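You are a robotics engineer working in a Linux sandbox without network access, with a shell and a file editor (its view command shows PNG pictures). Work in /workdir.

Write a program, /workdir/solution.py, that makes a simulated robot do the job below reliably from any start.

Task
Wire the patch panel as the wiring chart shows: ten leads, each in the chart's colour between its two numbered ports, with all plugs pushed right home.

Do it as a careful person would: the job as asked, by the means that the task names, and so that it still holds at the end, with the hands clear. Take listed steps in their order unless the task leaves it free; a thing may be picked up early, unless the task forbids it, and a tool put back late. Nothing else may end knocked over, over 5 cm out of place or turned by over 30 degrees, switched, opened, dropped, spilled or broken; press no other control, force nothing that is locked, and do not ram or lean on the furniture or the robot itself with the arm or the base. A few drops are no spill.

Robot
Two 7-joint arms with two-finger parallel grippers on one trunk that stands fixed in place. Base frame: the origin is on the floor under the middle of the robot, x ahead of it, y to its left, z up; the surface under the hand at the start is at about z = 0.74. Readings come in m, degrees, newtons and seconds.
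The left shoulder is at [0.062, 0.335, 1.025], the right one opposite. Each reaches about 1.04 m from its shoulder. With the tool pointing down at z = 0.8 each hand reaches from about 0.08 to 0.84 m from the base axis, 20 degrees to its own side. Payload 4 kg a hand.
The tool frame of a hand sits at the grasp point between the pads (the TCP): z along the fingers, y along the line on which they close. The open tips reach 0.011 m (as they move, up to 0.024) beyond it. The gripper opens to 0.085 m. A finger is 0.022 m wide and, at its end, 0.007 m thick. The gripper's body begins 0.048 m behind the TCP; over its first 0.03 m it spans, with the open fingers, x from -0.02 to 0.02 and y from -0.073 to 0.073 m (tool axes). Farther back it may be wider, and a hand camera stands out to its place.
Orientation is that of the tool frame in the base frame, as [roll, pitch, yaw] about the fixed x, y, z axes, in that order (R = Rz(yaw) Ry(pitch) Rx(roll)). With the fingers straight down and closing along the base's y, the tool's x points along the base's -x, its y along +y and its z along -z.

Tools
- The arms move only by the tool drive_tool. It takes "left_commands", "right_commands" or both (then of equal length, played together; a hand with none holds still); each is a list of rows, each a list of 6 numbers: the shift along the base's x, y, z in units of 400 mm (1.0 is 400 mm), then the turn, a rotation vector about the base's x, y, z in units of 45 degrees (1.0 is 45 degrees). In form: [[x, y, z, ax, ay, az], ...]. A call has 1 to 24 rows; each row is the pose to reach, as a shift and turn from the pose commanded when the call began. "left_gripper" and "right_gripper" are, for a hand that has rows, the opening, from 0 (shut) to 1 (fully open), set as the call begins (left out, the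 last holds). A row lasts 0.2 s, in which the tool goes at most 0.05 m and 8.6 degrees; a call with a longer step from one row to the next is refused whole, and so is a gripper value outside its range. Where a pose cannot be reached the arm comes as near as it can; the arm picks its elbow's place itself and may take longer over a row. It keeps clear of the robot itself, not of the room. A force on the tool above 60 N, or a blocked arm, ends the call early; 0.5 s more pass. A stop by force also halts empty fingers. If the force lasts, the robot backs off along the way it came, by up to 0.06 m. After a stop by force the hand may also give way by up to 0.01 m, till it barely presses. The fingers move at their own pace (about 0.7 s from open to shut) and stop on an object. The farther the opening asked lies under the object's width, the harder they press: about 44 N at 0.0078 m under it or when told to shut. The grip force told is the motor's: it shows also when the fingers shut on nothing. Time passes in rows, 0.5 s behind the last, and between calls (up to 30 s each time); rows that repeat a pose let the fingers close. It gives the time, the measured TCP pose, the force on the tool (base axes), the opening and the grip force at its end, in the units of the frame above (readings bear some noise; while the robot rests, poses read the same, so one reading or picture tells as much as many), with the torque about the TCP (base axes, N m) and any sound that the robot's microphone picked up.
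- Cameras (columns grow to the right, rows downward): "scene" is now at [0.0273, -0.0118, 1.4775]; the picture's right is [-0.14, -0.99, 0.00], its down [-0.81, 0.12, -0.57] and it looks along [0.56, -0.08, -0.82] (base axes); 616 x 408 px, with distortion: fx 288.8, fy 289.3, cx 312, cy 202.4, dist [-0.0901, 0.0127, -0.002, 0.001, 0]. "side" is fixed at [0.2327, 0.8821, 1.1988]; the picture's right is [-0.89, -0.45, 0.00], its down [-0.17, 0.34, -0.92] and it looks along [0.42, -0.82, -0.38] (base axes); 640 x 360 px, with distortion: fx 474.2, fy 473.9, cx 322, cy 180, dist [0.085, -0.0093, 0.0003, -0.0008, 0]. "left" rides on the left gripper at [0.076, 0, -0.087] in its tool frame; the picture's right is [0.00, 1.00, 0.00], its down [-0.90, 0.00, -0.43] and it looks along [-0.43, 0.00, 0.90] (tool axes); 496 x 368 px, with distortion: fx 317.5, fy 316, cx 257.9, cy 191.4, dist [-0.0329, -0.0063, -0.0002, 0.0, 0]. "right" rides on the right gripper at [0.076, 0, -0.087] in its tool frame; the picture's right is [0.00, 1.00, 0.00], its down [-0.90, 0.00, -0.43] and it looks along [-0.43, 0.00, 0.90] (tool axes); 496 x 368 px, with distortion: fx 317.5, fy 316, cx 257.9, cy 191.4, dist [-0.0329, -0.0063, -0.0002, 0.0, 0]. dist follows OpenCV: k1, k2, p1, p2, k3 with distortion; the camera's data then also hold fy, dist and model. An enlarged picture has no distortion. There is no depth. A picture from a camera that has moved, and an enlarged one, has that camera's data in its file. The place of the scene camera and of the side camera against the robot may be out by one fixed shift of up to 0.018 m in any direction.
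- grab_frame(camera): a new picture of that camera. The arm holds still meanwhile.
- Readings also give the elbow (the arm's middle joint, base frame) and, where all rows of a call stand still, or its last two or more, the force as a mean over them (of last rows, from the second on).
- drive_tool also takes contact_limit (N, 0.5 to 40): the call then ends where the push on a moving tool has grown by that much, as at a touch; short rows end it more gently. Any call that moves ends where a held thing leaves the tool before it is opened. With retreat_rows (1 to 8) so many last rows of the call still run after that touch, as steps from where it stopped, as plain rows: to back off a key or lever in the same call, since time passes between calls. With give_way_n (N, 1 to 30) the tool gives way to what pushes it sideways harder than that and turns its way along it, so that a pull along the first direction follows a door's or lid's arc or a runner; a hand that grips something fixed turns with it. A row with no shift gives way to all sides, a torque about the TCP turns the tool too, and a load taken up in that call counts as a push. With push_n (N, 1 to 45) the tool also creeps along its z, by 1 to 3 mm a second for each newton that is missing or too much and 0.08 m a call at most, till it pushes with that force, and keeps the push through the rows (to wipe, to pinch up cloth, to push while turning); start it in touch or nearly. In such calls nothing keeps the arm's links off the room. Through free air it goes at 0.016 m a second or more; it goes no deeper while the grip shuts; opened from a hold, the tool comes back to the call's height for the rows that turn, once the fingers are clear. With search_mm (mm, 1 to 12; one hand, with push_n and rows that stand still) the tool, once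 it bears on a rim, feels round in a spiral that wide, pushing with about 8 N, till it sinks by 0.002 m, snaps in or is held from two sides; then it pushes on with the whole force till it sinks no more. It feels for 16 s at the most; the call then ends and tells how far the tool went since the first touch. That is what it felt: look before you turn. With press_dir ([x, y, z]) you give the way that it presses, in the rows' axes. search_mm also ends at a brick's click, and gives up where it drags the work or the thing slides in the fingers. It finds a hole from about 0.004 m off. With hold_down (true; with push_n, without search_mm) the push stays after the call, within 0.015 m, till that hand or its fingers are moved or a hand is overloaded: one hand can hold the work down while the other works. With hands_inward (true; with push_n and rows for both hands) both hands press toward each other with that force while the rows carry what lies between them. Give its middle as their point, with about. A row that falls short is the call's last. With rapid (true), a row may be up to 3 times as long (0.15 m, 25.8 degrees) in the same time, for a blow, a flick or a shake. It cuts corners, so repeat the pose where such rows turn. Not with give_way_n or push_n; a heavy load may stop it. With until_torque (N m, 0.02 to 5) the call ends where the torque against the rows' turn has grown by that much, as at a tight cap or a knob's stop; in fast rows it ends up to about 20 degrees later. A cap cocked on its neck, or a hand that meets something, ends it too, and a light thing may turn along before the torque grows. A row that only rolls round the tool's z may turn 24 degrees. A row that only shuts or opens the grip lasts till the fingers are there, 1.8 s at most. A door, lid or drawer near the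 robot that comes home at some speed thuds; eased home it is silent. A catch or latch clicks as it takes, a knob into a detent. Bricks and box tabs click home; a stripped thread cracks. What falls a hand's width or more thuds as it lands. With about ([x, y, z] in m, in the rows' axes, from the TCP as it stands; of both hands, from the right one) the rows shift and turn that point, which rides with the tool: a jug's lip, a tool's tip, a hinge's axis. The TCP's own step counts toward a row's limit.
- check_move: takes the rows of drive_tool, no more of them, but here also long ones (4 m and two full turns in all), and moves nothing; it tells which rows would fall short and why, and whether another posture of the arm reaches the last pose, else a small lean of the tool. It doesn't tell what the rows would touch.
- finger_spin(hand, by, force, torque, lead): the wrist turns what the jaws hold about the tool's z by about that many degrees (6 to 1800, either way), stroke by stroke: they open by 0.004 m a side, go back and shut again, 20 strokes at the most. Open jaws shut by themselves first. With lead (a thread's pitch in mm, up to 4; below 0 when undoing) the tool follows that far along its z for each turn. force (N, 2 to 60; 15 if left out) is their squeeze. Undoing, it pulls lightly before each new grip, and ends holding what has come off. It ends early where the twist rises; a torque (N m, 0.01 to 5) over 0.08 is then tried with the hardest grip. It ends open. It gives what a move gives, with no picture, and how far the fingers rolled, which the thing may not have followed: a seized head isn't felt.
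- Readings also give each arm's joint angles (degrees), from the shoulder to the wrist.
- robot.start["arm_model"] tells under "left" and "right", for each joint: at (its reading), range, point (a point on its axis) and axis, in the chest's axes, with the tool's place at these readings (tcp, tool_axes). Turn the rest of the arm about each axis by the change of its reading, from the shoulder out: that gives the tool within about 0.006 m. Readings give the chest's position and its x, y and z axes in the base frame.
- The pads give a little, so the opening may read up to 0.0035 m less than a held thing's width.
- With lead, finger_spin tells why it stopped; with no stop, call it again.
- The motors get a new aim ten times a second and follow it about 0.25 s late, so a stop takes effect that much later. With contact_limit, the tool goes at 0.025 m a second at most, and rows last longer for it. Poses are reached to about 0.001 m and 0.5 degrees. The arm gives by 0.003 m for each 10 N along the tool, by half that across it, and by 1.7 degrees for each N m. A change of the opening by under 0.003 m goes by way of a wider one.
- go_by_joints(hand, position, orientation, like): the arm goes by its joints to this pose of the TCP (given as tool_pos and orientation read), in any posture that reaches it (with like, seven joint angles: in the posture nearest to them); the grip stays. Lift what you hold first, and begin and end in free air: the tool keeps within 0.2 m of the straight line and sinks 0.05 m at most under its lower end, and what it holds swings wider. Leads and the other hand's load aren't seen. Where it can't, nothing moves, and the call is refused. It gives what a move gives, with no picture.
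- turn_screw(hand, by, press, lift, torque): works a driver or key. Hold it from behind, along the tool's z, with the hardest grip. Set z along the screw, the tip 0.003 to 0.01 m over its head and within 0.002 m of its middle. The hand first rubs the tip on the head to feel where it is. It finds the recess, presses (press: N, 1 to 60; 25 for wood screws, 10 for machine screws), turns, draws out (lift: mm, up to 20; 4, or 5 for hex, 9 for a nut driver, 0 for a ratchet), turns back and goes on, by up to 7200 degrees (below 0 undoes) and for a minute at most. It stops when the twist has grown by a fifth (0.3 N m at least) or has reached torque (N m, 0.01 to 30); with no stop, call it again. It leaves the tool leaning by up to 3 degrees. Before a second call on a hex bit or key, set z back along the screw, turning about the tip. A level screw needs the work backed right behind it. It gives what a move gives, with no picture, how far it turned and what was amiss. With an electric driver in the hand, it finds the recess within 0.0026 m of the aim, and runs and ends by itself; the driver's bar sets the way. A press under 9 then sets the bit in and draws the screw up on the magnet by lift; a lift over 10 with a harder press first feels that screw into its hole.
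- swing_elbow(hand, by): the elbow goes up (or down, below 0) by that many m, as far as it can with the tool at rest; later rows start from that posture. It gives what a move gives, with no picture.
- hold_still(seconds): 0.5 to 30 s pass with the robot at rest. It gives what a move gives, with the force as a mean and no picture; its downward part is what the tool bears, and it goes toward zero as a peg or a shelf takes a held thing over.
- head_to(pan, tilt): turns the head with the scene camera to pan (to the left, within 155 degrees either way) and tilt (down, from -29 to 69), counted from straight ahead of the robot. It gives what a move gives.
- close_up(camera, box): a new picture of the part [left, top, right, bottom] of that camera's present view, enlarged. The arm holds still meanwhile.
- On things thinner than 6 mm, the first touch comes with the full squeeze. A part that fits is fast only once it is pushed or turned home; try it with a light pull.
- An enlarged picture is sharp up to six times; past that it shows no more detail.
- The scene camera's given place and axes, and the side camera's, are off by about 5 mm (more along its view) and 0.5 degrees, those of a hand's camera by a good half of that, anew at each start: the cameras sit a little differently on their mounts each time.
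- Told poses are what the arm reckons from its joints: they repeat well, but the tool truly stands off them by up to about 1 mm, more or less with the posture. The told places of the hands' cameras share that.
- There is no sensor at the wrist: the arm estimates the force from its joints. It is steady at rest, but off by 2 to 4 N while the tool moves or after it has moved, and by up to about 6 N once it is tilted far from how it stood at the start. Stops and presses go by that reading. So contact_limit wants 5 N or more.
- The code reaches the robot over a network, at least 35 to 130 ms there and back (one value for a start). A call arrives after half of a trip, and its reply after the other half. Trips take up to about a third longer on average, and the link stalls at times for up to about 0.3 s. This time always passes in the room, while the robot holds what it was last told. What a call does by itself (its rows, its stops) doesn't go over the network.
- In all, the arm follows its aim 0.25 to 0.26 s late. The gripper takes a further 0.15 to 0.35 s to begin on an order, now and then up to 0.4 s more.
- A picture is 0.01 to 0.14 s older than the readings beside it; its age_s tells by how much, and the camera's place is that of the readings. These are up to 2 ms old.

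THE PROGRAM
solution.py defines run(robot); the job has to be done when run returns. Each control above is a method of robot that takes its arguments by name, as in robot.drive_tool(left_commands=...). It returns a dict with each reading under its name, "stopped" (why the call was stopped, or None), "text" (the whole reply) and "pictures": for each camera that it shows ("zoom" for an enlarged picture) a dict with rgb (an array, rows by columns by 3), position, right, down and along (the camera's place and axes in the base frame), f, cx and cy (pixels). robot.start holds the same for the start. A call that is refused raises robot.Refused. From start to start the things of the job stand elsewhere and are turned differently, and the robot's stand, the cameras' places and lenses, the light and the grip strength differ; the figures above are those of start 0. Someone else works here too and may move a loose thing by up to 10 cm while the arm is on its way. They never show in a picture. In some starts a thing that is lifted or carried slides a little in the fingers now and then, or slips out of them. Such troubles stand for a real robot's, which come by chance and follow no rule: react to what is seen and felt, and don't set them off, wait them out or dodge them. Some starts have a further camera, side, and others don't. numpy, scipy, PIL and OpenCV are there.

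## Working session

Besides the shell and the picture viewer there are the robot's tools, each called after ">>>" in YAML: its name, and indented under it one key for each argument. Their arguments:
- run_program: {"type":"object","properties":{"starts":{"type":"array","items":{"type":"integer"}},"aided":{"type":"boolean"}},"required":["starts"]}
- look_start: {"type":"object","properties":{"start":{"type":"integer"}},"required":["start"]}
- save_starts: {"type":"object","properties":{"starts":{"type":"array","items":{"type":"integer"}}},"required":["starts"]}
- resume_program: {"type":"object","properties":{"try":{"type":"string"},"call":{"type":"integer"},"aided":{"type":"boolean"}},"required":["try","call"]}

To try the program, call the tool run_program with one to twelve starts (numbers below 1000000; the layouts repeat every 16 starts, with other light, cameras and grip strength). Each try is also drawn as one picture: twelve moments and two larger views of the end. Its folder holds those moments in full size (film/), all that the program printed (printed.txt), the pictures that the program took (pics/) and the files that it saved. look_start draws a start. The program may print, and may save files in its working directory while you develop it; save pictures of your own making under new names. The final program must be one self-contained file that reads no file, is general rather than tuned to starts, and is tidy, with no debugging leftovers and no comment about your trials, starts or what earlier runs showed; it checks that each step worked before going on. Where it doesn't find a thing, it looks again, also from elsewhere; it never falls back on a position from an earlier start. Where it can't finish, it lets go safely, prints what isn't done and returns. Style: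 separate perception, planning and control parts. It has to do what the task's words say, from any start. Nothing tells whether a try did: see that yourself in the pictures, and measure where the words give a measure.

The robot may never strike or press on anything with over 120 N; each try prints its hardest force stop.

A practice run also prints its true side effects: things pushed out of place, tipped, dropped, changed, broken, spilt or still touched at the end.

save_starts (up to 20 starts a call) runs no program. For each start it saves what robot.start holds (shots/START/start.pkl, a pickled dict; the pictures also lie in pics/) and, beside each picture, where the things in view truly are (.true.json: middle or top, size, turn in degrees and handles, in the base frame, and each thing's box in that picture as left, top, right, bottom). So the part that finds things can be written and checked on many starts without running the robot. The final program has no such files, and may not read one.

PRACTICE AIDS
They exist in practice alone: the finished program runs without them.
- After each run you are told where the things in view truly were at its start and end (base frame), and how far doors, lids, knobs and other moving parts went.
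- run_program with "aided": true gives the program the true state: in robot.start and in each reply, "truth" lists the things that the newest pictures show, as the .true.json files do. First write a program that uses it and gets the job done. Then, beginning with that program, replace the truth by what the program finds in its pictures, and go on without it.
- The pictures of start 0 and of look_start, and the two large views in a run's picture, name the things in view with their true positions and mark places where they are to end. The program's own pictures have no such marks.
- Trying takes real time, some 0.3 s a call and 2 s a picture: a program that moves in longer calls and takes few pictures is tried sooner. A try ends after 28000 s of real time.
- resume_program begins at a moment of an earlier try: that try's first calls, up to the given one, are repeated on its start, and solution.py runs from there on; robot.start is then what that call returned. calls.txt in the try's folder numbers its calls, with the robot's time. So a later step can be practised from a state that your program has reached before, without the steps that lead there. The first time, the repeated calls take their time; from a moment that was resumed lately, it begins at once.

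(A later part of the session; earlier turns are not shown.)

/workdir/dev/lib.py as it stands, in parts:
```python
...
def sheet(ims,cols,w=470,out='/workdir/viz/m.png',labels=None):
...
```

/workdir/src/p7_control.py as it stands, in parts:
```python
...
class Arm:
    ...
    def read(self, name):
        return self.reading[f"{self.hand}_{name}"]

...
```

>>> run_program:
  starts: [101,103,104,105,109,111,96,107,108,106,110,100]

```text
start 101: the program ran to its end; ended at 738 s after 655 calls; force stops 0; side effects: none; picture: runs/016_start101/film.png
truly, at the start (base frame, m): red patch lead middle [0.558, -0.136, 0.743]; red plug middle [0.704, -0.127, 0.746], turned -90.0 degrees; red plug middle [0.412, -0.128, 0.746], turned -90.0 degrees; blue patch lead middle [0.515, 0.48, 0.743]; blue plug middle [0.661, 0.47, 0.746], turned -91.0 degrees; blue plug middle [0.369, 0.474, 0.746], turned -91.0 degrees; yellow patch lead middle [0.571, -0.321, 0.743]; yellow plug middle [0.717, -0.323, 0.746], turned -94.0 degrees; yellow plug middle [0.426, -0.303, 0.746], turned -94.0 degrees; black patch lead middle [0.523, 0.383, 0.743]; black plug middle [0.669, 0.391, 0.746], turned -84.0 degrees; black plug middle [0.379, 0.358, 0.746], turned -83.0 degrees; green patch lead middle [0.595, -0.251, 0.743]; green plug middle [0.738, -0.281, 0.746], turned -104.0 degrees; green plug middle [0.454, -0.21, 0.746], turned -99.0 degrees; red patch lead middle [0.593, 0.569, 0.743]
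truly, at the end (base frame, m): red patch lead middle [0.534, 0.132, 0.855]; red plug middle [0.483, 0.114, 0.797], turned -180.0 degrees; red plug middle [0.573, 0.082, 0.797], turned -20.0 degrees; blue patch lead middle [0.515, 0.48, 0.743]; blue plug middle [0.661, 0.47, 0.746], turned -91.0 degrees; blue plug middle [0.369, 0.474, 0.746], turned -91.0 degrees; yellow patch lead middle [0.571, -0.321, 0.743]; yellow plug middle [0.717, -0.323, 0.746], turned -94.0 degrees; yellow plug middle [0.426, -0.303, 0.746], turned -94.0 degrees; black patch lead middle [0.523, 0.383, 0.743]; black plug middle [0.669, 0.391, 0.746], turned -84.0 degrees; black plug middle [0.379, 0.358, 0.746], turned -83.0 degrees; green patch lead middle [0.595, -0.251, 0.743]; green plug middle [0.738, -0.281, 0.746], turned -104.0 degrees; green plug middle [0.454, -0.21, 0.746], turned -99.0 degrees; red patch lead middle [0.593, 0.569, 0.743]
 3 to FIXTURE 4: the right arm fell short of its aim
yellow lead, TESTER 3 to FIXTURE 4: the right arm fell short of its aim
yellow lead, TESTER 3 to FIXTURE 4: the right arm fell short of its aim
yellow lead, TESTER 3 to FIXTURE 4: the right arm fell short of its aim
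yellow lead, TESTER 3 to FIXTURE 4: the right arm fell short of its aim
yellow lead, TESTER 3 to FIXTURE 4: the right arm fell short of its aim
yellow lead, TESTER 3 to FIXTURE 4: the right arm fell short of its aim
blue lead, TESTER 2 to FIXTURE 3: the right arm fell short of its aim
blue lead, TESTER 2 to FIXTURE 3: the right arm fell short of its aim
blue lead, TESTER 2 to FIXTURE 3: the right arm fell short of its aim
blue lead, TESTER 2 to FIXTURE 3: the right arm fell short of its aim
blue lead, TESTER 2 to FIXTURE 3: the right arm fell short of its aim
blue lead, TESTER 2 to FIXTURE 3: the right arm fell short of its aim
blue lead, TESTER 2 to FIXTURE 3: the right arm fell short of its aim
blue lead, TESTER 2 to FIXTURE 3: the right arm fell short of its aim
blue lead, TESTER 2 to FIXTURE 3: the right arm fell short of its aim
blue lead, TESTER 2 to FIXTURE 3: the right arm fell short of its aim
blue lead, TESTER 2 to FIXTURE 3: the right arm fell short of its aim
blue lead, TESTER 2 to FIXTURE 3: the right arm fell short of its aim
red lead, TESTER 1 to FIXTURE 2: the right arm fell short of its aim
red lead, TESTER 1 to FIXTURE 2: the right arm fell short of its aim
red lead, TESTER 1 to FIXTURE 2: the right arm fell short of its aim
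red lead, TESTER 1 to FIXTURE 2: the right arm fell short of its aim
red lead, TESTER 1 to FIXTURE 2: the right arm fell short of its aim
red lead, TESTER 1 to FIXTURE 2: the right arm fell short of its aim
red lead, TESTER 1 to FIXTURE 2: the right arm fell short of its aim
red lead, TESTER 1 to FIXTURE 2: the right arm fell short of its aim
red lead, TESTER 1 to FIXTURE 2: the right arm fell short of its aim
red lead, TESTER 1 to FIXTURE 2: the right arm fell short of its aim
red lead, TESTER 1 to FIXTURE 2: the right arm fell short of its aim
red lead, TESTER 1 to FIXTURE 2: the right arm fell short of its aim
Not done: red lead, TESTER 1 to FIXTURE 2.
Not done: blue lead, TESTER 2 to FIXTURE 3.
Not done: yellow lead, TESTER 3 to FIXTURE 4.
Not done: black lead, TESTER 5 to FIXTURE 5.
Not done: blue lead, TESTER 10 to FIXTURE 9.
Not done: green lead, TESTER 11 to FIXTURE 11.
Not done: yellow lead, TESTER 12 to FIXTURE 12.
end 737.7 calls 655 filled 6

start 103: the program ran to its end; ended at 40 s after 28 calls; force stops 0; side effects: none; picture: runs/016_start103/film.png
truly, at the start (base frame, m): red patch lead middle [0.598, -0.215, 0.743]; red plug middle [0.744, -0.21, 0.746], turned -91.0 degrees; red plug middle [0.452, -0.203, 0.746], turned -91.0 degrees; blue patch lead middle [0.636, 0.389, 0.743]; blue plug middle [0.782, 0.374, 0.746], turned -92.0 degrees; blue plug middle [0.49, 0.388, 0.746], turned -92.0 degrees; yellow patch lead middle [0.541, -0.424, 0.743]; yellow plug middle [0.687, -0.431, 0.746], turned -96.0 degrees; yellow plug middle [0.397, -0.402, 0.746], turned -96.0 degrees; black patch lead middle [0.556, 0.278, 0.743]; black plug middle [0.702, 0.291, 0.746], turned -82.0 degrees; black plug middle [0.413, 0.249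, 0.746], turned -82.0 degrees; green patch lead middle [0.621, -0.323, 0.743]; green plug middle [0.767, -0.317, 0.746], turned -91.0 degrees; green plug middle [0.475, -0.313, 0.746], turned -91.0 degrees; red patch lead middle [0.62, 0.491, 0.743]
truly, at the end (base frame, m): red patch lead middle [0.598, -0.215, 0.743]; red plug middle [0.744, -0.21, 0.746], turned -91.0 degrees; red plug middle [0.452, -0.203, 0.746], turned -91.0 degrees; blue patch lead middle [0.636, 0.389, 0.743]; blue plug middle [0.782, 0.374, 0.746], turned -92.0 degrees; blue plug middle [0.49, 0.388, 0.746], turned -92.0 degrees; yellow patch lead middle [0.541, -0.424, 0.743]; yellow plug middle [0.687, -0.431, 0.746], turned -96.0 degrees; yellow plug middle [0.397, -0.402, 0.746], turned -96.0 degrees; black patch lead middle [0.556, 0.278, 0.743]; black plug middle [0.702, 0.291, 0.746], turned -82.0 degrees; black plug middle [0.413, 0.249, 0.746], turned -82.0 degrees; green patch lead middle [0.621, -0.323, 0.743]; green plug middle [0.767, -0.317, 0.746], turned -91.0 degrees; green plug middle [0.475, -0.313, 0.746], turned -91.0 degrees; red patch lead middle [0.62, 0.491, 0.743]
Not done: nothing is wired, because the chart could not be read.
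end 39.7 calls 28 filled 0

start 104: the program ran to its end; ended at 1021 s after 605 calls; force stops 0; side effects: none; picture: runs/016_start104/film.png
truly, at the start (base frame, m): red patch lead middle [0.526, -0.072, 0.743]; red plug middle [0.672, -0.068, 0.746], turned -92.0 degrees; red plug middle [0.381, -0.058, 0.746], turned -92.0 degrees; blue patch lead middle [0.526, 0.52, 0.743]; blue plug middle [0.672, 0.516, 0.746], turned -88.0 degrees; blue plug middle [0.38, 0.508, 0.746], turned -88.0 degrees; yellow patch lead middle [0.573, -0.253, 0.743]; yellow plug middle [0.719, -0.246, 0.746], turned -90.0 degrees; yellow plug middle [0.427, -0.244, 0.746], turned -90.0 degrees; black patch lead middle [0.514, 0.429, 0.743]; black plug middle [0.66, 0.439, 0.746], turned -83.0 degrees; black plug middle [0.37, 0.403, 0.746], turned -83.0 degrees; green patch lead middle [0.54, -0.164, 0.743]; green plug middle [0.685, -0.147, 0.746], turned -87.0 degrees; green plug middle [0.393, -0.164, 0.746], turned -87.0 degrees; red patch lead middle [0.525, 0.641, 0.743]
truly, at the end (base frame, m): red patch lead middle [0.534, 0.181, 0.858]; red plug middle [0.483, 0.164, 0.797], turned -176.0 degrees; red plug middle [0.573, 0.132, 0.797], turned -19.0 degrees; blue patch lead middle [0.542, 0.272, 0.85]; blue plug middle [0.483, 0.292, 0.797], turned 56.0 degrees; blue plug middle [0.573, 0.324, 0.797], turned -160.0 degrees; yellow patch lead middle [0.53, 0.046, 0.844]; yellow plug middle [0.483, 0.004, 0.797], turned 132.0 degrees; yellow plug middle [0.573, 0.004, 0.797], turned -23.0 degrees; black patch lead middle [0.534, 0.19, 0.85]; black plug middle [0.483, 0.228, 0.797], turned 60.0 degrees; black plug middle [0.573, 0.228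, 0.797], turned -158.0 degrees; green patch lead middle [0.533, 0.074, 0.852]; green plug middle [0.483, 0.036, 0.797], turned 118.0 degrees; green plug middle [0.573, 0.036, 0.797], turned -17.0 degrees; red patch lead middle [0.54, 0.304, 0.854]
All ten leads are wired and pushed home.
end 1021.4 calls 605 filled 20

start 105: the program ran to its end; ended at 39 s after 28 calls; force stops 0; side effects: none; picture: runs/016_start105/film.png
truly, at the start (base frame, m): red patch lead middle [0.601, -0.164, 0.743]; red plug middle [0.746, -0.175, 0.746], turned -98.0 degrees; red plug middle [0.457, -0.137, 0.746], turned -98.0 degrees; blue patch lead middle [0.558, 0.434, 0.743]; blue plug middle [0.704, 0.425, 0.746], turned -91.0 degrees; blue plug middle [0.412, 0.428, 0.746], turned -91.0 degrees; yellow patch lead middle [0.659, -0.376, 0.743]; yellow plug middle [0.805, -0.371, 0.746], turned -91.0 degrees; yellow plug middle [0.513, -0.365, 0.746], turned -91.0 degrees; black patch lead middle [0.629, 0.345, 0.743]; black plug middle [0.775, 0.341, 0.746], turned -88.0 degrees; black plug middle [0.483, 0.332, 0.746], turned -88.0 degrees; green patch lead middle [0.639, -0.296, 0.743]; green plug middle [0.784, -0.316, 0.746], turned -101.0 degrees; green plug middle [0.497, -0.26, 0.746], turned -101.0 degrees; red patch lead middle [0.635, 0.529, 0.743]
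truly, at the end (base frame, m): red patch lead middle [0.601, -0.164, 0.743]; red plug middle [0.746, -0.175, 0.746], turned -98.0 degrees; red plug middle [0.457, -0.137, 0.746], turned -98.0 degrees; blue patch lead middle [0.558, 0.434, 0.743]; blue plug middle [0.704, 0.425, 0.746], turned -91.0 degrees; blue plug middle [0.412, 0.428, 0.746], turned -91.0 degrees; yellow patch lead middle [0.659, -0.376, 0.743]; yellow plug middle [0.805, -0.371, 0.746], turned -91.0 degrees; yellow plug middle [0.513, -0.365, 0.746], turned -91.0 degrees; black patch lead middle [0.629, 0.345, 0.743]; black plug middle [0.775, 0.341, 0.746], turned -88.0 degrees; black plug middle [0.483, 0.332, 0.746], turned -88.0 degrees; green patch lead middle [0.639, -0.296, 0.743]; green plug middle [0.784, -0.316, 0.746], turned -101.0 degrees; green plug middle [0.497, -0.26, 0.746], turned -101.0 degrees; red patch lead middle [0.635, 0.529, 0.743]
Not done: nothing is wired, because the chart could not be read.
end 39.3 calls 28 filled 0

start 109: the program ran to its end; ended at 731 s after 646 calls; force stops 0; side effects: none; picture: runs/016_start109/film.png
truly, at the start (base frame, m): red patch lead middle [0.562, -0.126, 0.743]; red plug middle [0.708, -0.11, 0.746], turned -87.0 degrees; red plug middle [0.416, -0.124, 0.746], turned -87.0 degrees; blue patch lead middle [0.525, 0.478, 0.743]; blue plug middle [0.671, 0.469, 0.746], turned -90.0 degrees; blue plug middle [0.379, 0.47, 0.746], turned -90.0 degrees; yellow patch lead middle [0.508, -0.321, 0.743]; yellow plug middle [0.649, -0.284, 0.746], turned -78.0 degrees; yellow plug middle [0.364, -0.344, 0.746], turned -78.0 degrees; black patch lead middle [0.487, 0.38, 0.743]; black plug middle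 [0.633, 0.386, 0.746], turned -84.0 degrees; black plug middle [0.343, 0.357, 0.746], turned -84.0 degrees; green patch lead middle [0.5, -0.212, 0.743]; green plug middle [0.646, -0.199, 0.746], turned -88.0 degrees; green plug middle [0.354, -0.209, 0.746], turned -88.0 degrees; red patch lead middle [0.607, 0.545, 0.743]
truly, at the end (base frame, m): red patch lead middle [0.531, 0.129, 0.862]; red plug middle [0.483, 0.114, 0.797], turned -172.0 degrees; red plug middle [0.573, 0.082, 0.797], turned -18.0 degrees; blue patch lead middle [0.368, 0.134, 0.743]; blue plug middle [0.381, -0.005, 0.746], turned -150.0 degrees; blue plug middle [0.364, 0.273, 0.746], turned 156.0 degrees; yellow patch lead middle [0.508, -0.321, 0.743]; yellow plug middle [0.649, -0.284, 0.746], turned -78.0 degrees; yellow plug middle [0.364, -0.344, 0.746], turned -78.0 degrees; black patch lead middle [0.487, 0.38, 0.743]; black plug middle [0.633, 0.386, 0.746], turned -84.0 degrees; black plug middle [0.343, 0.357, 0.746], turned -84.0 degrees; green patch lead middle [0.5, -0.212, 0.743]; green plug middle [0.646, -0.2, 0.746], turned -88.0 degrees; green plug middle [0.354, -0.21, 0.746], turned -88.0 degrees; red patch lead middle [0.607, 0.545, 0.743]
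 3 to FIXTURE 4: the right arm fell short of its aim
yellow lead, TESTER 3 to FIXTURE 4: the right arm fell short of its aim
yellow lead, TESTER 3 to FIXTURE 4: the right arm fell short of its aim
yellow lead, TESTER 3 to FIXTURE 4: the right arm fell short of its aim
yellow lead, TESTER 3 to FIXTURE 4: the right arm fell short of its aim
yellow lead, TESTER 3 to FIXTURE 4: the right arm fell short of its aim
yellow lead, TESTER 3 to FIXTURE 4: the right arm fell short of its aim
blue lead, TESTER 2 to FIXTURE 3: the right arm fell short of its aim
blue lead, TESTER 2 to FIXTURE 3: the right arm fell short of its aim
blue lead, TESTER 2 to FIXTURE 3: the right arm fell short of its aim
blue lead, TESTER 2 to FIXTURE 3: the right arm fell short of its aim
blue lead, TESTER 2 to FIXTURE 3: the right arm fell short of its aim
blue lead, TESTER 2 to FIXTURE 3: the right arm fell short of its aim
blue lead, TESTER 2 to FIXTURE 3: the right arm fell short of its aim
blue lead, TESTER 2 to FIXTURE 3: the right arm fell short of its aim
blue lead, TESTER 2 to FIXTURE 3: the right arm fell short of its aim
blue lead, TESTER 2 to FIXTURE 3: the right arm fell short of its aim
blue lead, TESTER 2 to FIXTURE 3: the right arm fell short of its aim
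blue lead, TESTER 2 to FIXTURE 3: the right arm fell short of its aim
red lead, TESTER 1 to FIXTURE 2: the right arm fell short of its aim
red lead, TESTER 1 to FIXTURE 2: the right arm fell short of its aim
red lead, TESTER 1 to FIXTURE 2: the right arm fell short of its aim
red lead, TESTER 1 to FIXTURE 2: the right arm fell short of its aim
red lead, TESTER 1 to FIXTURE 2: the right arm fell short of its aim
red lead, TESTER 1 to FIXTURE 2: the right arm fell short of its aim
red lead, TESTER 1 to FIXTURE 2: the right arm fell short of its aim
red lead, TESTER 1 to FIXTURE 2: the right arm fell short of its aim
red lead, TESTER 1 to FIXTURE 2: the right arm fell short of its aim
red lead, TESTER 1 to FIXTURE 2: the right arm fell short of its aim
red lead, TESTER 1 to FIXTURE 2: the right arm fell short of its aim
red lead, TESTER 1 to FIXTURE 2: the right arm fell short of its aim
Not done: red lead, TESTER 1 to FIXTURE 2.
Not done: blue lead, TESTER 2 to FIXTURE 3.
Not done: yellow lead, TESTER 3 to FIXTURE 4.
Not done: black lead, TESTER 5 to FIXTURE 5.
Not done: blue lead, TESTER 10 to FIXTURE 9.
Not done: green lead, TESTER 11 to FIXTURE 11.
Not done: yellow lead, TESTER 12 to FIXTURE 12.
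end 731.4 calls 646 filled 6

start 111: the program ran to its end; ended at 2289 s after 1350 calls; force stops 0; side effects: none; picture: runs/016_start111/film.png
truly, at the start (base frame, m): red patch lead middle [0.566, -0.08, 0.743]; red plug middle [0.712, -0.076, 0.746], turned -92.0 degrees; red plug middle [0.421, -0.066, 0.746], turned -92.0 degrees; blue patch lead middle [0.655, 0.513, 0.743]; blue plug middle [0.799, 0.488, 0.746], turned -97.0 degrees; blue plug middle [0.509, 0.522, 0.746], turned -97.0 degrees; yellow patch lead middle [0.535, -0.293, 0.743]; yellow plug middle [0.677, -0.328, 0.746], turned -107.0 degrees; yellow plug middle [0.398, -0.243, 0.746], turned -107.0 degrees; black patch lead middle [0.655, 0.455, 0.743]; black plug middle [0.8, 0.441, 0.746], turned -95.0 degrees; black plug middle [0.509, 0.46, 0.746], turned -102.0 degrees; green patch lead middle [0.662, -0.145, 0.744]; green plug middle [0.802, -0.099, 0.746], turned -79.0 degrees; green plug middle [0.528, -0.204, 0.749], turned -58.0 degrees; red patch lead middle [0.653, 0.605, 0.743]
truly, at the end (base frame, m): red patch lead middle [0.583, 0.181, 0.859]; red plug middle [0.533, 0.164, 0.797], turned 180.0 degrees; red plug middle [0.623, 0.132, 0.797], turned -19.0 degrees; blue patch lead middle [0.564, 0.095, 0.873]; blue plug middle [0.533, 0.1, 0.797], turned 90.0 degrees; blue plug middle [0.623, 0.068, 0.797], turned 54.0 degrees; yellow patch lead middle [0.587, 0.236, 0.843]; yellow plug middle [0.623, 0.292, 0.797], turned 70.0 degrees; yellow plug middle [0.533, 0.26, 0.797], turned 179.0 degrees; black patch lead middle [0.654, 0.456, 0.743]; black plug middle [0.8, 0.441, 0.746], turned -95.0 degrees; black plug middle [0.508, 0.461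, 0.746], turned -99.0 degrees; green patch lead middle [0.582, 0.063, 0.864]; green plug middle [0.533, 0.036, 0.797], turned -19.0 degrees; green plug middle [0.623, 0.036, 0.797], turned 142.0 degrees; red patch lead middle [0.591, 0.303, 0.851]
black lead, TESTER 5 to FIXTURE 5: no loose black lead was found
black lead, TESTER 5 to FIXTURE 5: no loose black lead was found
black lead, TESTER 5 to FIXTURE 5: no loose black lead was found
black lead, TESTER 5 to FIXTURE 5: no loose black lead was found
black lead, TESTER 5 to FIXTURE 5: no loose black lead was found
black lead, TESTER 5 to FIXTURE 5: no loose black lead was found
black lead, TESTER 5 to FIXTURE 5: no loose black lead was found
black lead, TESTER 5 to FIXTURE 5: no loose black lead was found
black lead, TESTER 5 to FIXTURE 5: no loose black lead was found
black lead, TESTER 5 to FIXTURE 5: no loose black lead was found
black lead, TESTER 5 to FIXTURE 5: no loose black lead was found
black lead, TESTER 5 to FIXTURE 5: no loose black lead was found
Not done: black lead, TESTER 5 to FIXTURE 5.
end 2289.1 calls 1350 filled 18

start 96: the program ran to its end; ended at 1049 s after 614 calls; force stops 0; side effects: none; picture: runs/016_start96/film.png
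truly, at the start (base frame, m): red patch lead middle [0.598, -0.266, 0.743]; red plug middle [0.744, -0.276, 0.746], turned -97.0 degrees; red plug middle [0.454, -0.24, 0.746], turned -97.0 degrees; blue patch lead middle [0.638, 0.359, 0.743]; blue plug middle [0.781, 0.387, 0.746], turned -76.0 degrees; blue plug middle [0.498, 0.316, 0.746], turned -76.0 degrees; yellow patch lead middle [0.577, -0.495, 0.743]; yellow plug middle [0.723, -0.488, 0.746], turned -91.0 degrees; yellow plug middle [0.431, -0.485, 0.746], turned -91.0 degrees; black patch lead middle [0.597, 0.213, 0.743]; black plug middle [0.743, 0.215, 0.746], turned -86.0 degrees; black plug middle [0.452, 0.194, 0.746], turned -86.0 degrees; green patch lead middle [0.542, -0.364, 0.744]; green plug middle [0.662, -0.299, 0.746], turned -47.0 degrees; green plug middle [0.403, -0.351, 0.746], turned -103.0 degrees; red patch lead middle [0.649, 0.433, 0.743]
truly, at the end (base frame, m): red patch lead middle [0.585, -0.018, 0.857]; red plug middle [0.533, -0.036, 0.797], turned 176.0 degrees; red plug middle [0.623, -0.068, 0.797], turned -20.0 degrees; blue patch lead middle [0.583, 0.07, 0.852]; blue plug middle [0.533, 0.092, 0.797], turned 50.0 degrees; blue plug middle [0.623, 0.124, 0.797], turned -156.0 degrees; yellow patch lead middle [0.581, -0.155, 0.846]; yellow plug middle [0.533, -0.196, 0.797], turned 115.0 degrees; yellow plug middle [0.623, -0.196, 0.797], turned -18.0 degrees; black patch lead middle [0.584, -0.012, 0.839]; black plug middle [0.533, 0.028, 0.797], turned 63.0 degrees; black plug middle [0.623, 0.028, 0.797], turned -162.0 degrees; green patch lead middle [0.581, -0.127, 0.853]; green plug middle [0.533, -0.164, 0.797], turned 137.0 degrees; green plug middle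 [0.623, -0.164, 0.797], turned -27.0 degrees; red patch lead middle [0.591, 0.103, 0.852]
All ten leads are wired and pushed home.
end 1048.7 calls 614 filled 20

start 107: the program ran to its end; ended at 1077 s after 640 calls; force stops 0; side effects: none; picture: runs/016_start107/film.png
truly, at the start (base frame, m): red patch lead middle [0.443, -0.216, 0.743]; red plug middle [0.589, -0.227, 0.746], turned -98.0 degrees; red plug middle [0.3, -0.188, 0.746], turned -98.0 degrees; blue patch lead middle [0.494, 0.379, 0.743]; blue plug middle [0.64, 0.369, 0.746], turned -91.0 degrees; blue plug middle [0.348, 0.373, 0.746], turned -91.0 degrees; yellow patch lead middle [0.509, -0.446, 0.743]; yellow plug middle [0.651, -0.41, 0.746], turned -79.0 degrees; yellow plug middle [0.364, -0.466, 0.746], turned -79.0 degrees; black patch lead middle [0.554, 0.316, 0.743]; black plug middle [0.699, 0.333, 0.746], turned -80.0 degrees; black plug middle [0.411, 0.282, 0.746], turned -80.0 degrees; green patch lead middle [0.551, -0.323, 0.743]; green plug middle [0.697, -0.332, 0.746], turned -96.0 degrees; green plug middle [0.407, -0.297, 0.746], turned -97.0 degrees; red patch lead middle [0.477, 0.505, 0.743]
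truly, at the end (base frame, m): red patch lead middle [0.478, 0.025, 0.864]; red plug middle [0.433, 0.014, 0.797], turned -120.0 degrees; red plug middle [0.523, -0.018, 0.797], turned -22.0 degrees; blue patch lead middle [0.493, 0.123, 0.855]; blue plug middle [0.433, 0.142, 0.797], turned 56.0 degrees; blue plug middle [0.523, 0.174, 0.797], turned -158.0 degrees; yellow patch lead middle [0.48, -0.104, 0.841]; yellow plug middle [0.433, -0.146, 0.797], turned 144.0 degrees; yellow plug middle [0.523, -0.146, 0.797], turned -19.0 degrees; black patch lead middle [0.487, 0.039, 0.846]; black plug middle [0.433, 0.078, 0.797], turned 65.0 degrees; black plug middle [0.523, 0.078, 0.797], turned -163.0 degrees; green patch lead middle [0.476, -0.074, 0.847]; green plug middle [0.433, -0.114, 0.797], turned 114.0 degrees; green plug middle [0.523, -0.114, 0.797], turned -3.0 degrees; red patch lead middle [0.491, 0.153, 0.852]
All ten leads are wired and pushed home.
end 1077.3 calls 640 filled 20

start 108: the program ran to its end; ended at 1013 s after 628 calls; force stops 0; side effects: none; picture: runs/016_start108/film.png
truly, at the start (base frame, m): red patch lead middle [0.513, -0.075, 0.743]; red plug middle [0.659, -0.065, 0.746], turned -89.0 degrees; red plug middle [0.367, -0.068, 0.746], turned -89.0 degrees; blue patch lead middle [0.497, 0.526, 0.743]; blue plug middle [0.644, 0.525, 0.746], turned -87.0 degrees; blue plug middle [0.352, 0.51, 0.746], turned -87.0 degrees; yellow patch lead middle [0.563, -0.256, 0.743]; yellow plug middle [0.709, -0.259, 0.746], turned -94.0 degrees; yellow plug middle [0.418, -0.236, 0.746], turned -95.0 degrees; black patch lead middle [0.509, 0.404, 0.743]; black plug middle [0.654, 0.423, 0.746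], turned -79.0 degrees; black plug middle [0.367, 0.368, 0.746], turned -79.0 degrees; green patch lead middle [0.538, -0.165, 0.743]; green plug middle [0.684, -0.167, 0.746], turned -94.0 degrees; green plug middle [0.393, -0.146, 0.746], turned -94.0 degrees; red patch lead middle [0.609, 0.639, 0.743]
truly, at the end (base frame, m): red patch lead middle [0.53, 0.176, 0.864]; red plug middle [0.483, 0.164, 0.797], turned -137.0 degrees; red plug middle [0.573, 0.132, 0.797], turned -21.0 degrees; blue patch lead middle [0.541, 0.125, 0.842]; blue plug middle [0.573, 0.068, 0.797], turned 115.0 degrees; blue plug middle [0.483, 0.1, 0.797], turned -42.0 degrees; yellow patch lead middle [0.536, 0.235, 0.841]; yellow plug middle [0.573, 0.292, 0.797], turned 62.0 degrees; yellow plug middle [0.483, 0.26, 0.797], turned 169.0 degrees; black patch lead middle [0.536, 0.189, 0.848]; black plug middle [0.483, 0.228, 0.797], turned 60.0 degrees; black plug middle [0.573, 0.228, 0.797], turned -158.0 degrees; green patch lead middle [0.533, 0.074, 0.852]; green plug middle [0.483, 0.036, 0.797], turned 124.0 degrees; green plug middle [0.573, 0.036, 0.797], turned -22.0 degrees; red patch lead middle [0.541, 0.302, 0.851]
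All ten leads are wired and pushed home.
end 1013.3 calls 628 filled 20

start 106: the program ran to its end; ended at 1042 s after 612 calls; force stops 0; side effects: none; picture: runs/016_start106/film.png
truly, at the start (base frame, m): red patch lead middle [0.605, -0.109, 0.743]; red plug middle [0.751, -0.098, 0.746], turned -89.0 degrees; red plug middle [0.459, -0.102, 0.746], turned -89.0 degrees; blue patch lead middle [0.594, 0.473, 0.743]; blue plug middle [0.74, 0.46, 0.746], turned -92.0 degrees; blue plug middle [0.448, 0.47, 0.746], turned -92.0 degrees; yellow patch lead middle [0.606, -0.331, 0.743]; yellow plug middle [0.752, -0.341, 0.746], turned -97.0 degrees; yellow plug middle [0.462, -0.306, 0.746], turned -97.0 degrees; black patch lead middle [0.64, 0.379, 0.743]; black plug middle [0.786, 0.377, 0.746], turned -87.0 degrees; black plug middle [0.495, 0.364, 0.746], turned -87.0 degrees; green patch lead middle [0.638, -0.142, 0.743]; green plug middle [0.784, -0.134, 0.746], turned -90.0 degrees; green plug middle [0.492, -0.134, 0.746], turned -90.0 degrees; red patch lead middle [0.684, 0.596, 0.743]
truly, at the end (base frame, m): red patch lead middle [0.629, 0.126, 0.864]; red plug middle [0.583, 0.114, 0.797], turned -131.0 degrees; red plug middle [0.673, 0.082, 0.797], turned -22.0 degrees; blue patch lead middle [0.616, 0.057, 0.867]; blue plug middle [0.583, 0.05, 0.797], turned 113.0 degrees; blue plug middle [0.673, 0.018, 0.797], turned 56.0 degrees; yellow patch lead middle [0.623, 0.204, 0.871]; yellow plug middle [0.583, 0.21, 0.797], turned 58.0 degrees; yellow plug middle [0.673, 0.242, 0.797], turned 126.0 degrees; black patch lead middle [0.638, 0.139, 0.846]; black plug middle [0.583, 0.178, 0.797], turned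 64.0 degrees; black plug middle [0.673, 0.178, 0.797], turned -158.0 degrees; green patch lead middle [0.634, 0.022, 0.856]; green plug middle [0.583, -0.014, 0.797], turned 122.0 degrees; green plug middle [0.673, -0.014, 0.797], turned -16.0 degrees; red patch lead middle [0.641, 0.253, 0.852]
yellow lead, TESTER 3 to FIXTURE 4: something lies under the fingers
All ten leads are wired and pushed home.
end 1041.6 calls 612 filled 20

start 110: the program ran to its end; ended at 1089 s after 643 calls; force stops 0; side effects: none; picture: runs/016_start110/film.png
truly, at the start (base frame, m): red patch lead middle [0.537, -0.079, 0.743]; red plug middle [0.683, -0.072, 0.746], turned -91.0 degrees; red plug middle [0.391, -0.069, 0.746], turned -91.0 degrees; blue patch lead middle [0.641, 0.504, 0.743]; blue plug middle [0.786, 0.482, 0.746], turned -95.0 degrees; blue plug middle [0.495, 0.51, 0.746], turned -95.0 degrees; yellow patch lead middle [0.557, -0.282, 0.743]; yellow plug middle [0.699, -0.25, 0.746], turned -81.0 degrees; yellow plug middle [0.411, -0.298, 0.746], turned -81.0 degrees; black patch lead middle [0.605, 0.405, 0.744]; black plug middle [0.751, 0.407, 0.746], turned -86.0 degrees; black plug middle [0.46, 0.385, 0.746], turned -85.0 degrees; green patch lead middle [0.577, -0.17, 0.743]; green plug middle [0.724, -0.167, 0.746], turned -92.0 degrees; green plug middle [0.432, -0.157, 0.746], turned -92.0 degrees; red patch lead middle [0.623, 0.65, 0.743]
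truly, at the end (base frame, m): red patch lead middle [0.577, 0.175, 0.864]; red plug middle [0.533, 0.164, 0.797], turned -122.0 degrees; red plug middle [0.623, 0.132, 0.797], turned -21.0 degrees; blue patch lead middle [0.592, 0.272, 0.851]; blue plug middle [0.533, 0.292, 0.797], turned 53.0 degrees; blue plug middle [0.623, 0.324, 0.797], turned -157.0 degrees; yellow patch lead middle [0.586, 0.043, 0.85]; yellow plug middle [0.533, 0.004, 0.797], turned 130.0 degrees; yellow plug middle [0.623, 0.004, 0.797], turned -20.0 degrees; black patch lead middle [0.588, 0.189, 0.846]; black plug middle [0.533, 0.228, 0.797], turned 70.0 degrees; black plug middle [0.623, 0.228, 0.797], turned -161.0 degrees; green patch lead middle [0.575, 0.076, 0.847]; green plug middle [0.533, 0.036, 0.797], turned 121.0 degrees; green plug middle [0.623, 0.036, 0.797], turned -14.0 degrees; red patch lead middle [0.591, 0.304, 0.852]
blue lead, TESTER 10 to FIXTURE 9: the right arm fell short of its aim
All ten leads are wired and pushed home.
end 1089.3 calls 643 filled 20

start 100: the program ran to its end; ended at 1035 s after 616 calls; force stops 0; side effects: none; picture: runs/016_start100/film.png
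truly, at the start (base frame, m): red patch lead middle [0.632, -0.128, 0.743]; red plug middle [0.778, -0.127, 0.746], turned -93.0 degrees; red plug middle [0.487, -0.112, 0.746], turned -93.0 degrees; blue patch lead middle [0.628, 0.526, 0.745]; blue plug middle [0.775, 0.529, 0.746], turned 84.0 degrees; blue plug middle [0.482, 0.515, 0.746], turned 102.0 degrees; yellow patch lead middle [0.622, -0.338, 0.743]; yellow plug middle [0.765, -0.369, 0.746], turned -106.0 degrees; yellow plug middle [0.484, -0.291, 0.746], turned -106.0 degrees; black patch lead middle [0.568, 0.389, 0.743]; black plug middle [0.714, 0.384, 0.746], turned -89.0 degrees; black plug middle [0.423, 0.377, 0.746], turned -89.0 degrees; green patch lead middle [0.578, -0.208, 0.743]; green plug middle [0.724, -0.204, 0.746], turned -92.0 degrees; green plug middle [0.432, -0.195, 0.746], turned -92.0 degrees; red patch lead middle [0.585, 0.569, 0.743]
truly, at the end (base frame, m): red patch lead middle [0.585, 0.132, 0.857]; red plug middle [0.533, 0.114, 0.797], turned 173.0 degrees; red plug middle [0.623, 0.082, 0.797], turned -21.0 degrees; blue patch lead middle [0.583, 0.229, 0.861]; blue plug middle [0.533, 0.242, 0.797], turned -158.0 degrees; blue plug middle [0.623, 0.274, 0.797], turned 36.0 degrees; yellow patch lead middle [0.591, 0.186, 0.842]; yellow plug middle [0.623, 0.242, 0.797], turned 64.0 degrees; yellow plug middle [0.533, 0.21, 0.797], turned -157.0 degrees; black patch lead middle [0.588, 0.139, 0.845]; black plug middle [0.533, 0.178, 0.797], turned 68.0 degrees; black plug middle [0.623, 0.178, 0.797], turned -160.0 degrees; green patch lead middle [0.584, 0.023, 0.854]; green plug middle [0.533, -0.014, 0.797], turned 119.0 degrees; green plug middle [0.623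, -0.014, 0.797], turned -18.0 degrees; red patch lead middle [0.592, 0.254, 0.853]
All ten leads are wired and pushed home.
end 1035.4 calls 615 filled 20
```

```bash
cd /workdir; python3 - <<'E'
exec(open('/workdir/dev/lib.py').read())
fs=sorted(glob.glob('runs/016_start103/pics/0[1-9]*.png'))[:6]+sorted(glob.glob('runs/016_start105/pics/0[1-9]*.png'))[:6]
sheet([cv2.imread(f) for f in fs],3,620,labels=[f[13:] for f in fs])
E
for s in 101 109; do grep -m1 -B14 -A14 "fell short" runs/016_start$s/log.txt | cut -c1-200; echo; done
```

```text
[229 403s]   . drive r [0.3783, 0.1002, 0.8448] F [0.4, -1.4, -1.7] w 0.0281 q [32, 49, -41, 83, 34, 61, -79]  
[230 403s] plugs blue [([0.416, 0.07], 10, 1.02)]
[230 403s] measure_lying_plug blue [0.4194 0.0698 0.7473] az 6 pitch -0 low 0.6 score 0.77  cpu 4.9
[230 403s] obstructed False
[231 413s]   . drive r [0.406, 0.0709, 0.8205] F [-0.8, -0.7, -2.0] w 0.0281 q [95, 46, 50, 114, -49, 16, -175] {'right_gripper': 0.32941176470588235} {'right hand out of reach, approached as far as t
[232 414s]   . drive r [0.4061, 0.0709, 0.8205] F [-0.9, -1.7, -1.0] w 0.0281 q [95, 46, 50, 114, -49, 16, -175] {'right_gripper': 0.32941176470588235} {'right hand out of reach, approached as far as 
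[233 415s]   . drive r [0.4061, 0.0709, 0.8206] F [-0.9, -1.7, -0.6] w 0.0281 q [95, 46, 50, 114, -49, 16, -175]  {'right hand out of reach, approached as far as the arm can': "row 1 (row 1: the arm w
[234 416s]   . drive r [0.4056, 0.0711, 0.8159] F [0.2, -1.1, -0.1] w 0.0281 q [94, 47, 50, 114, -50, 15, -176] {'contact_limit': 9.0} {'right hand out of reach, approached as far as the arm can': "ro
[234 416s] PRINT blue lead, TESTER 10 to FIXTURE 9: something lies under the fingers
[235 417s]   . drive r [0.4057, 0.0712, 0.816] F [0.2, -1.1, -0.7] w 0.0281 q [94, 47, 50, 114, -50, 15, -176] {'right_gripper': 0.32941176470588235} 
[236 418s]   . drive r [0.4057, 0.0712, 0.816] F [0.0, -1.6, -0.8] w 0.0281 q [94, 47, 50, 114, -50, 15, -176]  {'right hand out of reach, approached as far as the arm can': "row 1 (row 1: the arm wou
[237 418s]   . drive r [0.4057, 0.0712, 0.816] F [0.1, -1.7, -1.2] w 0.0281 q [94, 47, 50, 114, -50, 15, -176]  {'right hand out of reach, approached as far as the arm can': "row 1 (row 1: the arm wou
[238 419s]   . drive r [0.4057, 0.0712, 0.816] F [0.3, -1.4, -1.2] w 0.0281 q [94, 47, 50, 114, -50, 15, -176]  {'right hand out of reach, approached as far as the arm can': "row 1 (row 1: the arm wou
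[239 420s]   . drive r [0.4057, 0.0712, 0.816] F [0.2, -1.4, -1.2] w 0.0281 q [94, 47, 50, 114, -50, 15, -176]  {'right hand out of reach, approached as far as the arm can': "row 1 (row 1: the arm wou
[239 420s] PRINT blue lead, TESTER 10 to FIXTURE 9: the right arm fell short of its aim
[240 421s]   . drive r [0.4057, 0.0712, 0.816] F [0.6, -1.3, -1.2] w 0.0281 q [94, 47, 50, 114, -50, 15, -176] {'right_gripper': 0.32941176470588235} 
[241 422s]   . drive r [0.4057, 0.0712, 0.816] F [0.8, -1.5, -0.8] w 0.0281 q [94, 47, 50, 114, -50, 15, -176]  {'right hand out of reach, approached as far as the arm can': "row 1 (row 1: the arm wou
[242 422s]   . drive r [0.4057, 0.0712, 0.816] F [0.7, -1.6, -1.0] w 0.0281 q [94, 47, 50, 114, -50, 15, -176]  {'right hand out of reach, approached as far as the arm can': "row 1 (row 1: the arm wou
[243 423s]   . drive r [0.4057, 0.0712, 0.816] F [0.6, -1.7, -0.9] w 0.0281 q [94, 47, 50, 114, -50, 15, -176]  {'right hand out of reach, approached as far as the arm can': "row 1 (row 1: the arm wou
[244 424s]   . drive r [0.4057, 0.0712, 0.816] F [0.8, -1.5, -1.0] w 0.0281 q [94, 47, 50, 114, -50, 15, -176]  {'right hand out of reach, approached as far as the arm can': "row 1 (row 1: the arm wou
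[244 424s] PRINT blue lead, TESTER 10 to FIXTURE 9: the right arm fell short of its aim
[245 424s]   . drive r [0.4057, 0.0712, 0.816] F [0.7, -1.5, -1.1] w 0.0281 q [94, 47, 50, 114, -50, 15, -176] {'right_gripper': 0.32941176470588235} 
[246 425s]   . drive r [0.4057, 0.0712, 0.816] F [0.6, -1.5, -1.2] w 0.0281 q [94, 47, 50, 114, -50, 15, -176]  {'right hand out of reach, approached as far as the arm can': "row 1 (row 1: the arm wou
[247 426s]   . drive r [0.4057, 0.0712, 0.816] F [0.6, -1.6, -1.3] w 0.0281 q [94, 47, 50, 114, -50, 15, -176]  {'right hand out of reach, approached as far as the arm can': "row 1 (row 1: the arm wou
[248 427s]   . drive r [0.4057, 0.0712, 0.816] F [0.5, -1.7, -1.1] w 0.0281 q [94, 47, 50, 114, -50, 15, -176]  {'right hand out of reach, approached as far as the arm can': "row 1 (row 1: the arm wou
[249 428s]   . drive r [0.4057, 0.0712, 0.816] F [0.6, -1.8, -1.2] w 0.0281 q [94, 47, 50, 114, -50, 15, -176]  {'right hand out of reach, approached as far as the arm can': "row 1 (row 1: the arm wou
[249 428s] PRINT blue lead, TESTER 10 to FIXTURE 9: the right arm fell short of its aim
[250 428s]   . drive r [0.4057, 0.0712, 0.816] F [0.3, -1.6, -1.2] w 0.0281 q [94, 47, 50, 114, -50, 15, -176] {'right_gripper': 0.32941176470588235} 
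[251 429s]   . drive r [0.4057, 0.0712, 0.816] F [0.3, -1.2, -1.1] w 0.0281 q [94, 47, 50, 114, -50, 15, -176]  {'right hand out of reach, approached as far as the arm can': "row 1 (row 1: the arm wou

[214 376s]   . go_by l [0.4015, 0.4906, 1.0406] F [1.0, 0.0, -0.1] w 0.0276 q [-88, 42, -104, 103, 44, 80, -21]  
[215 377s]   . drive l [0.4016, 0.4904, 1.0406] F [1.0, 0.1, -0.2] w 0.0276 q [-88, 42, -104, 103, 44, 80, -21]  
[216 381s]   . go_by r [0.3586, 0.0699, 0.9803] F [-0.4, -0.4, 0.0] w 0.0276 q [30, 32, -45, 86, 34, 70, -82]  
[217 382s]   . drive r [0.3587, 0.0697, 0.9804] F [-0.4, -0.3, 0.3] w 0.0276 q [30, 32, -45, 86, 34, 70, -82] {'right_gripper': 0.32941176470588235} 
[218 382s] plugs blue [([0.363, 0.273], 70, 1.24), ([0.38, -0.003], -60, 1.24)]
[219 386s]   . go_by r [0.338, 0.009, 0.91] F [-0.2, -0.1, 0.6] w 0.0276 q [23, 32, -42, 99, 25, 58, -134]  
[220 388s]   . drive r [0.3378, 0.0093, 0.8438] F [0.4, 0.5, 0.9] w 0.0276 q [26, 38, -38, 104, 30, 49, -138]  
[221 388s] plugs blue [([0.38, -0.002], -60, 1.25)]
[222 389s]   . drive r [0.3904, 0.0395, 0.8436] F [-0.2, 0.1, 0.4] w 0.0276 q [26, 44, -36, 92, 30, 55, -133]  
[223 389s] plugs blue [([0.379, -0.003], -60, 1.25)]
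[223 389s] measure_lying_plug blue [ 0.3789 -0.0021  0.7471] az -60 pitch 1 low 0.7 score 0.78  cpu 4.8
[223 389s] obstructed False
[224 398s]   . drive r [0.3822, 0.024, 0.8313] F [-0.7, -0.5, 0.1] w 0.0276 q [95, 46, 56, 108, -31, 37, -175] {'right_gripper': 0.32941176470588235} {'right hand out of reach, approached as far as th
[225 398s]   . drive r [0.3822, 0.0239, 0.8312] F [-0.7, -0.6, 0.4] w 0.0276 q [95, 46, 56, 108, -31, 37, -175]  {'right hand out of reach, approached as far as the arm can': "row 1 (row 1: the arm wo
[225 398s] PRINT blue lead, TESTER 10 to FIXTURE 9: the right arm fell short of its aim
[226 399s]   . drive r [0.3822, 0.0239, 0.8313] F [-0.9, -0.7, 0.2] w 0.0276 q [95, 46, 56, 108, -31, 37, -175] {'right_gripper': 0.32941176470588235} 
[227 400s]   . drive r [0.3822, 0.0239, 0.8312] F [-1.0, -0.7, 0.3] w 0.0276 q [95, 46, 56, 108, -31, 37, -175]  {'right hand out of reach, approached as far as the arm can': "row 1 (row 1: the arm wo
[228 401s]   . drive r [0.3822, 0.0239, 0.8312] F [-0.8, -0.6, 0.3] w 0.0276 q [95, 46, 56, 108, -31, 37, -175]  {'right hand out of reach, approached as far as the arm can': "row 1 (row 1: the arm wo
[229 402s]   . drive r [0.3822, 0.0239, 0.8312] F [-0.7, -0.7, 0.2] w 0.0276 q [95, 46, 56, 108, -31, 37, -175]  {'right hand out of reach, approached as far as the arm can': "row 1 (row 1: the arm wo
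[230 402s]   . drive r [0.3822, 0.0239, 0.8312] F [-0.7, -0.6, 0.1] w 0.0276 q [95, 46, 56, 108, -31, 37, -175]  {'right hand out of reach, approached as far as the arm can': "row 1 (row 1: the arm wo
[230 402s] PRINT blue lead, TESTER 10 to FIXTURE 9: the right arm fell short of its aim
[231 403s]   . drive r [0.3822, 0.0239, 0.8312] F [-0.7, -0.6, 0.1] w 0.0276 q [95, 46, 56, 108, -31, 37, -175] {'right_gripper': 0.32941176470588235} 
[232 404s]   . drive r [0.3822, 0.0239, 0.8312] F [-0.8, -0.5, 0.0] w 0.0276 q [95, 46, 56, 108, -31, 37, -175]  {'right hand out of reach, approached as far as the arm can': "row 1 (row 1: the arm wo
[233 405s]   . drive r [0.3822, 0.0239, 0.8312] F [-0.8, -0.6, 0.2] w 0.0276 q [95, 46, 56, 108, -31, 37, -175]  {'right hand out of reach, approached as far as the arm can': "row 1 (row 1: the arm wo
[234 406s]   . drive r [0.3822, 0.0239, 0.8312] F [-0.8, -0.6, -0.1] w 0.0276 q [95, 46, 56, 108, -31, 37, -175]  {'right hand out of reach, approached as far as the arm can': "row 1 (row 1: the arm w
[235 406s]   . drive r [0.3822, 0.0239, 0.8312] F [-0.7, -0.5, -0.1] w 0.0276 q [95, 46, 56, 108, -31, 37, -175]  {'right hand out of reach, approached as far as the arm can': "row 1 (row 1: the arm w
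[235 406s] PRINT blue lead, TESTER 10 to FIXTURE 9: the right arm fell short of its aim
[236 407s]   . drive r [0.3822, 0.0239, 0.8312] F [-0.7, -0.4, -0.1] w 0.0276 q [95, 46, 56, 108, -31, 37, -175] {'right_gripper': 0.32941176470588235} 
[237 408s]   . drive r [0.3822, 0.0239, 0.8312] F [-0.5, -0.6, -0.1] w 0.0276 q [95, 46, 56, 108, -31, 37, -175]  {'right hand out of reach, approached as far as the arm can': "row 1 (row 1: the arm w
```

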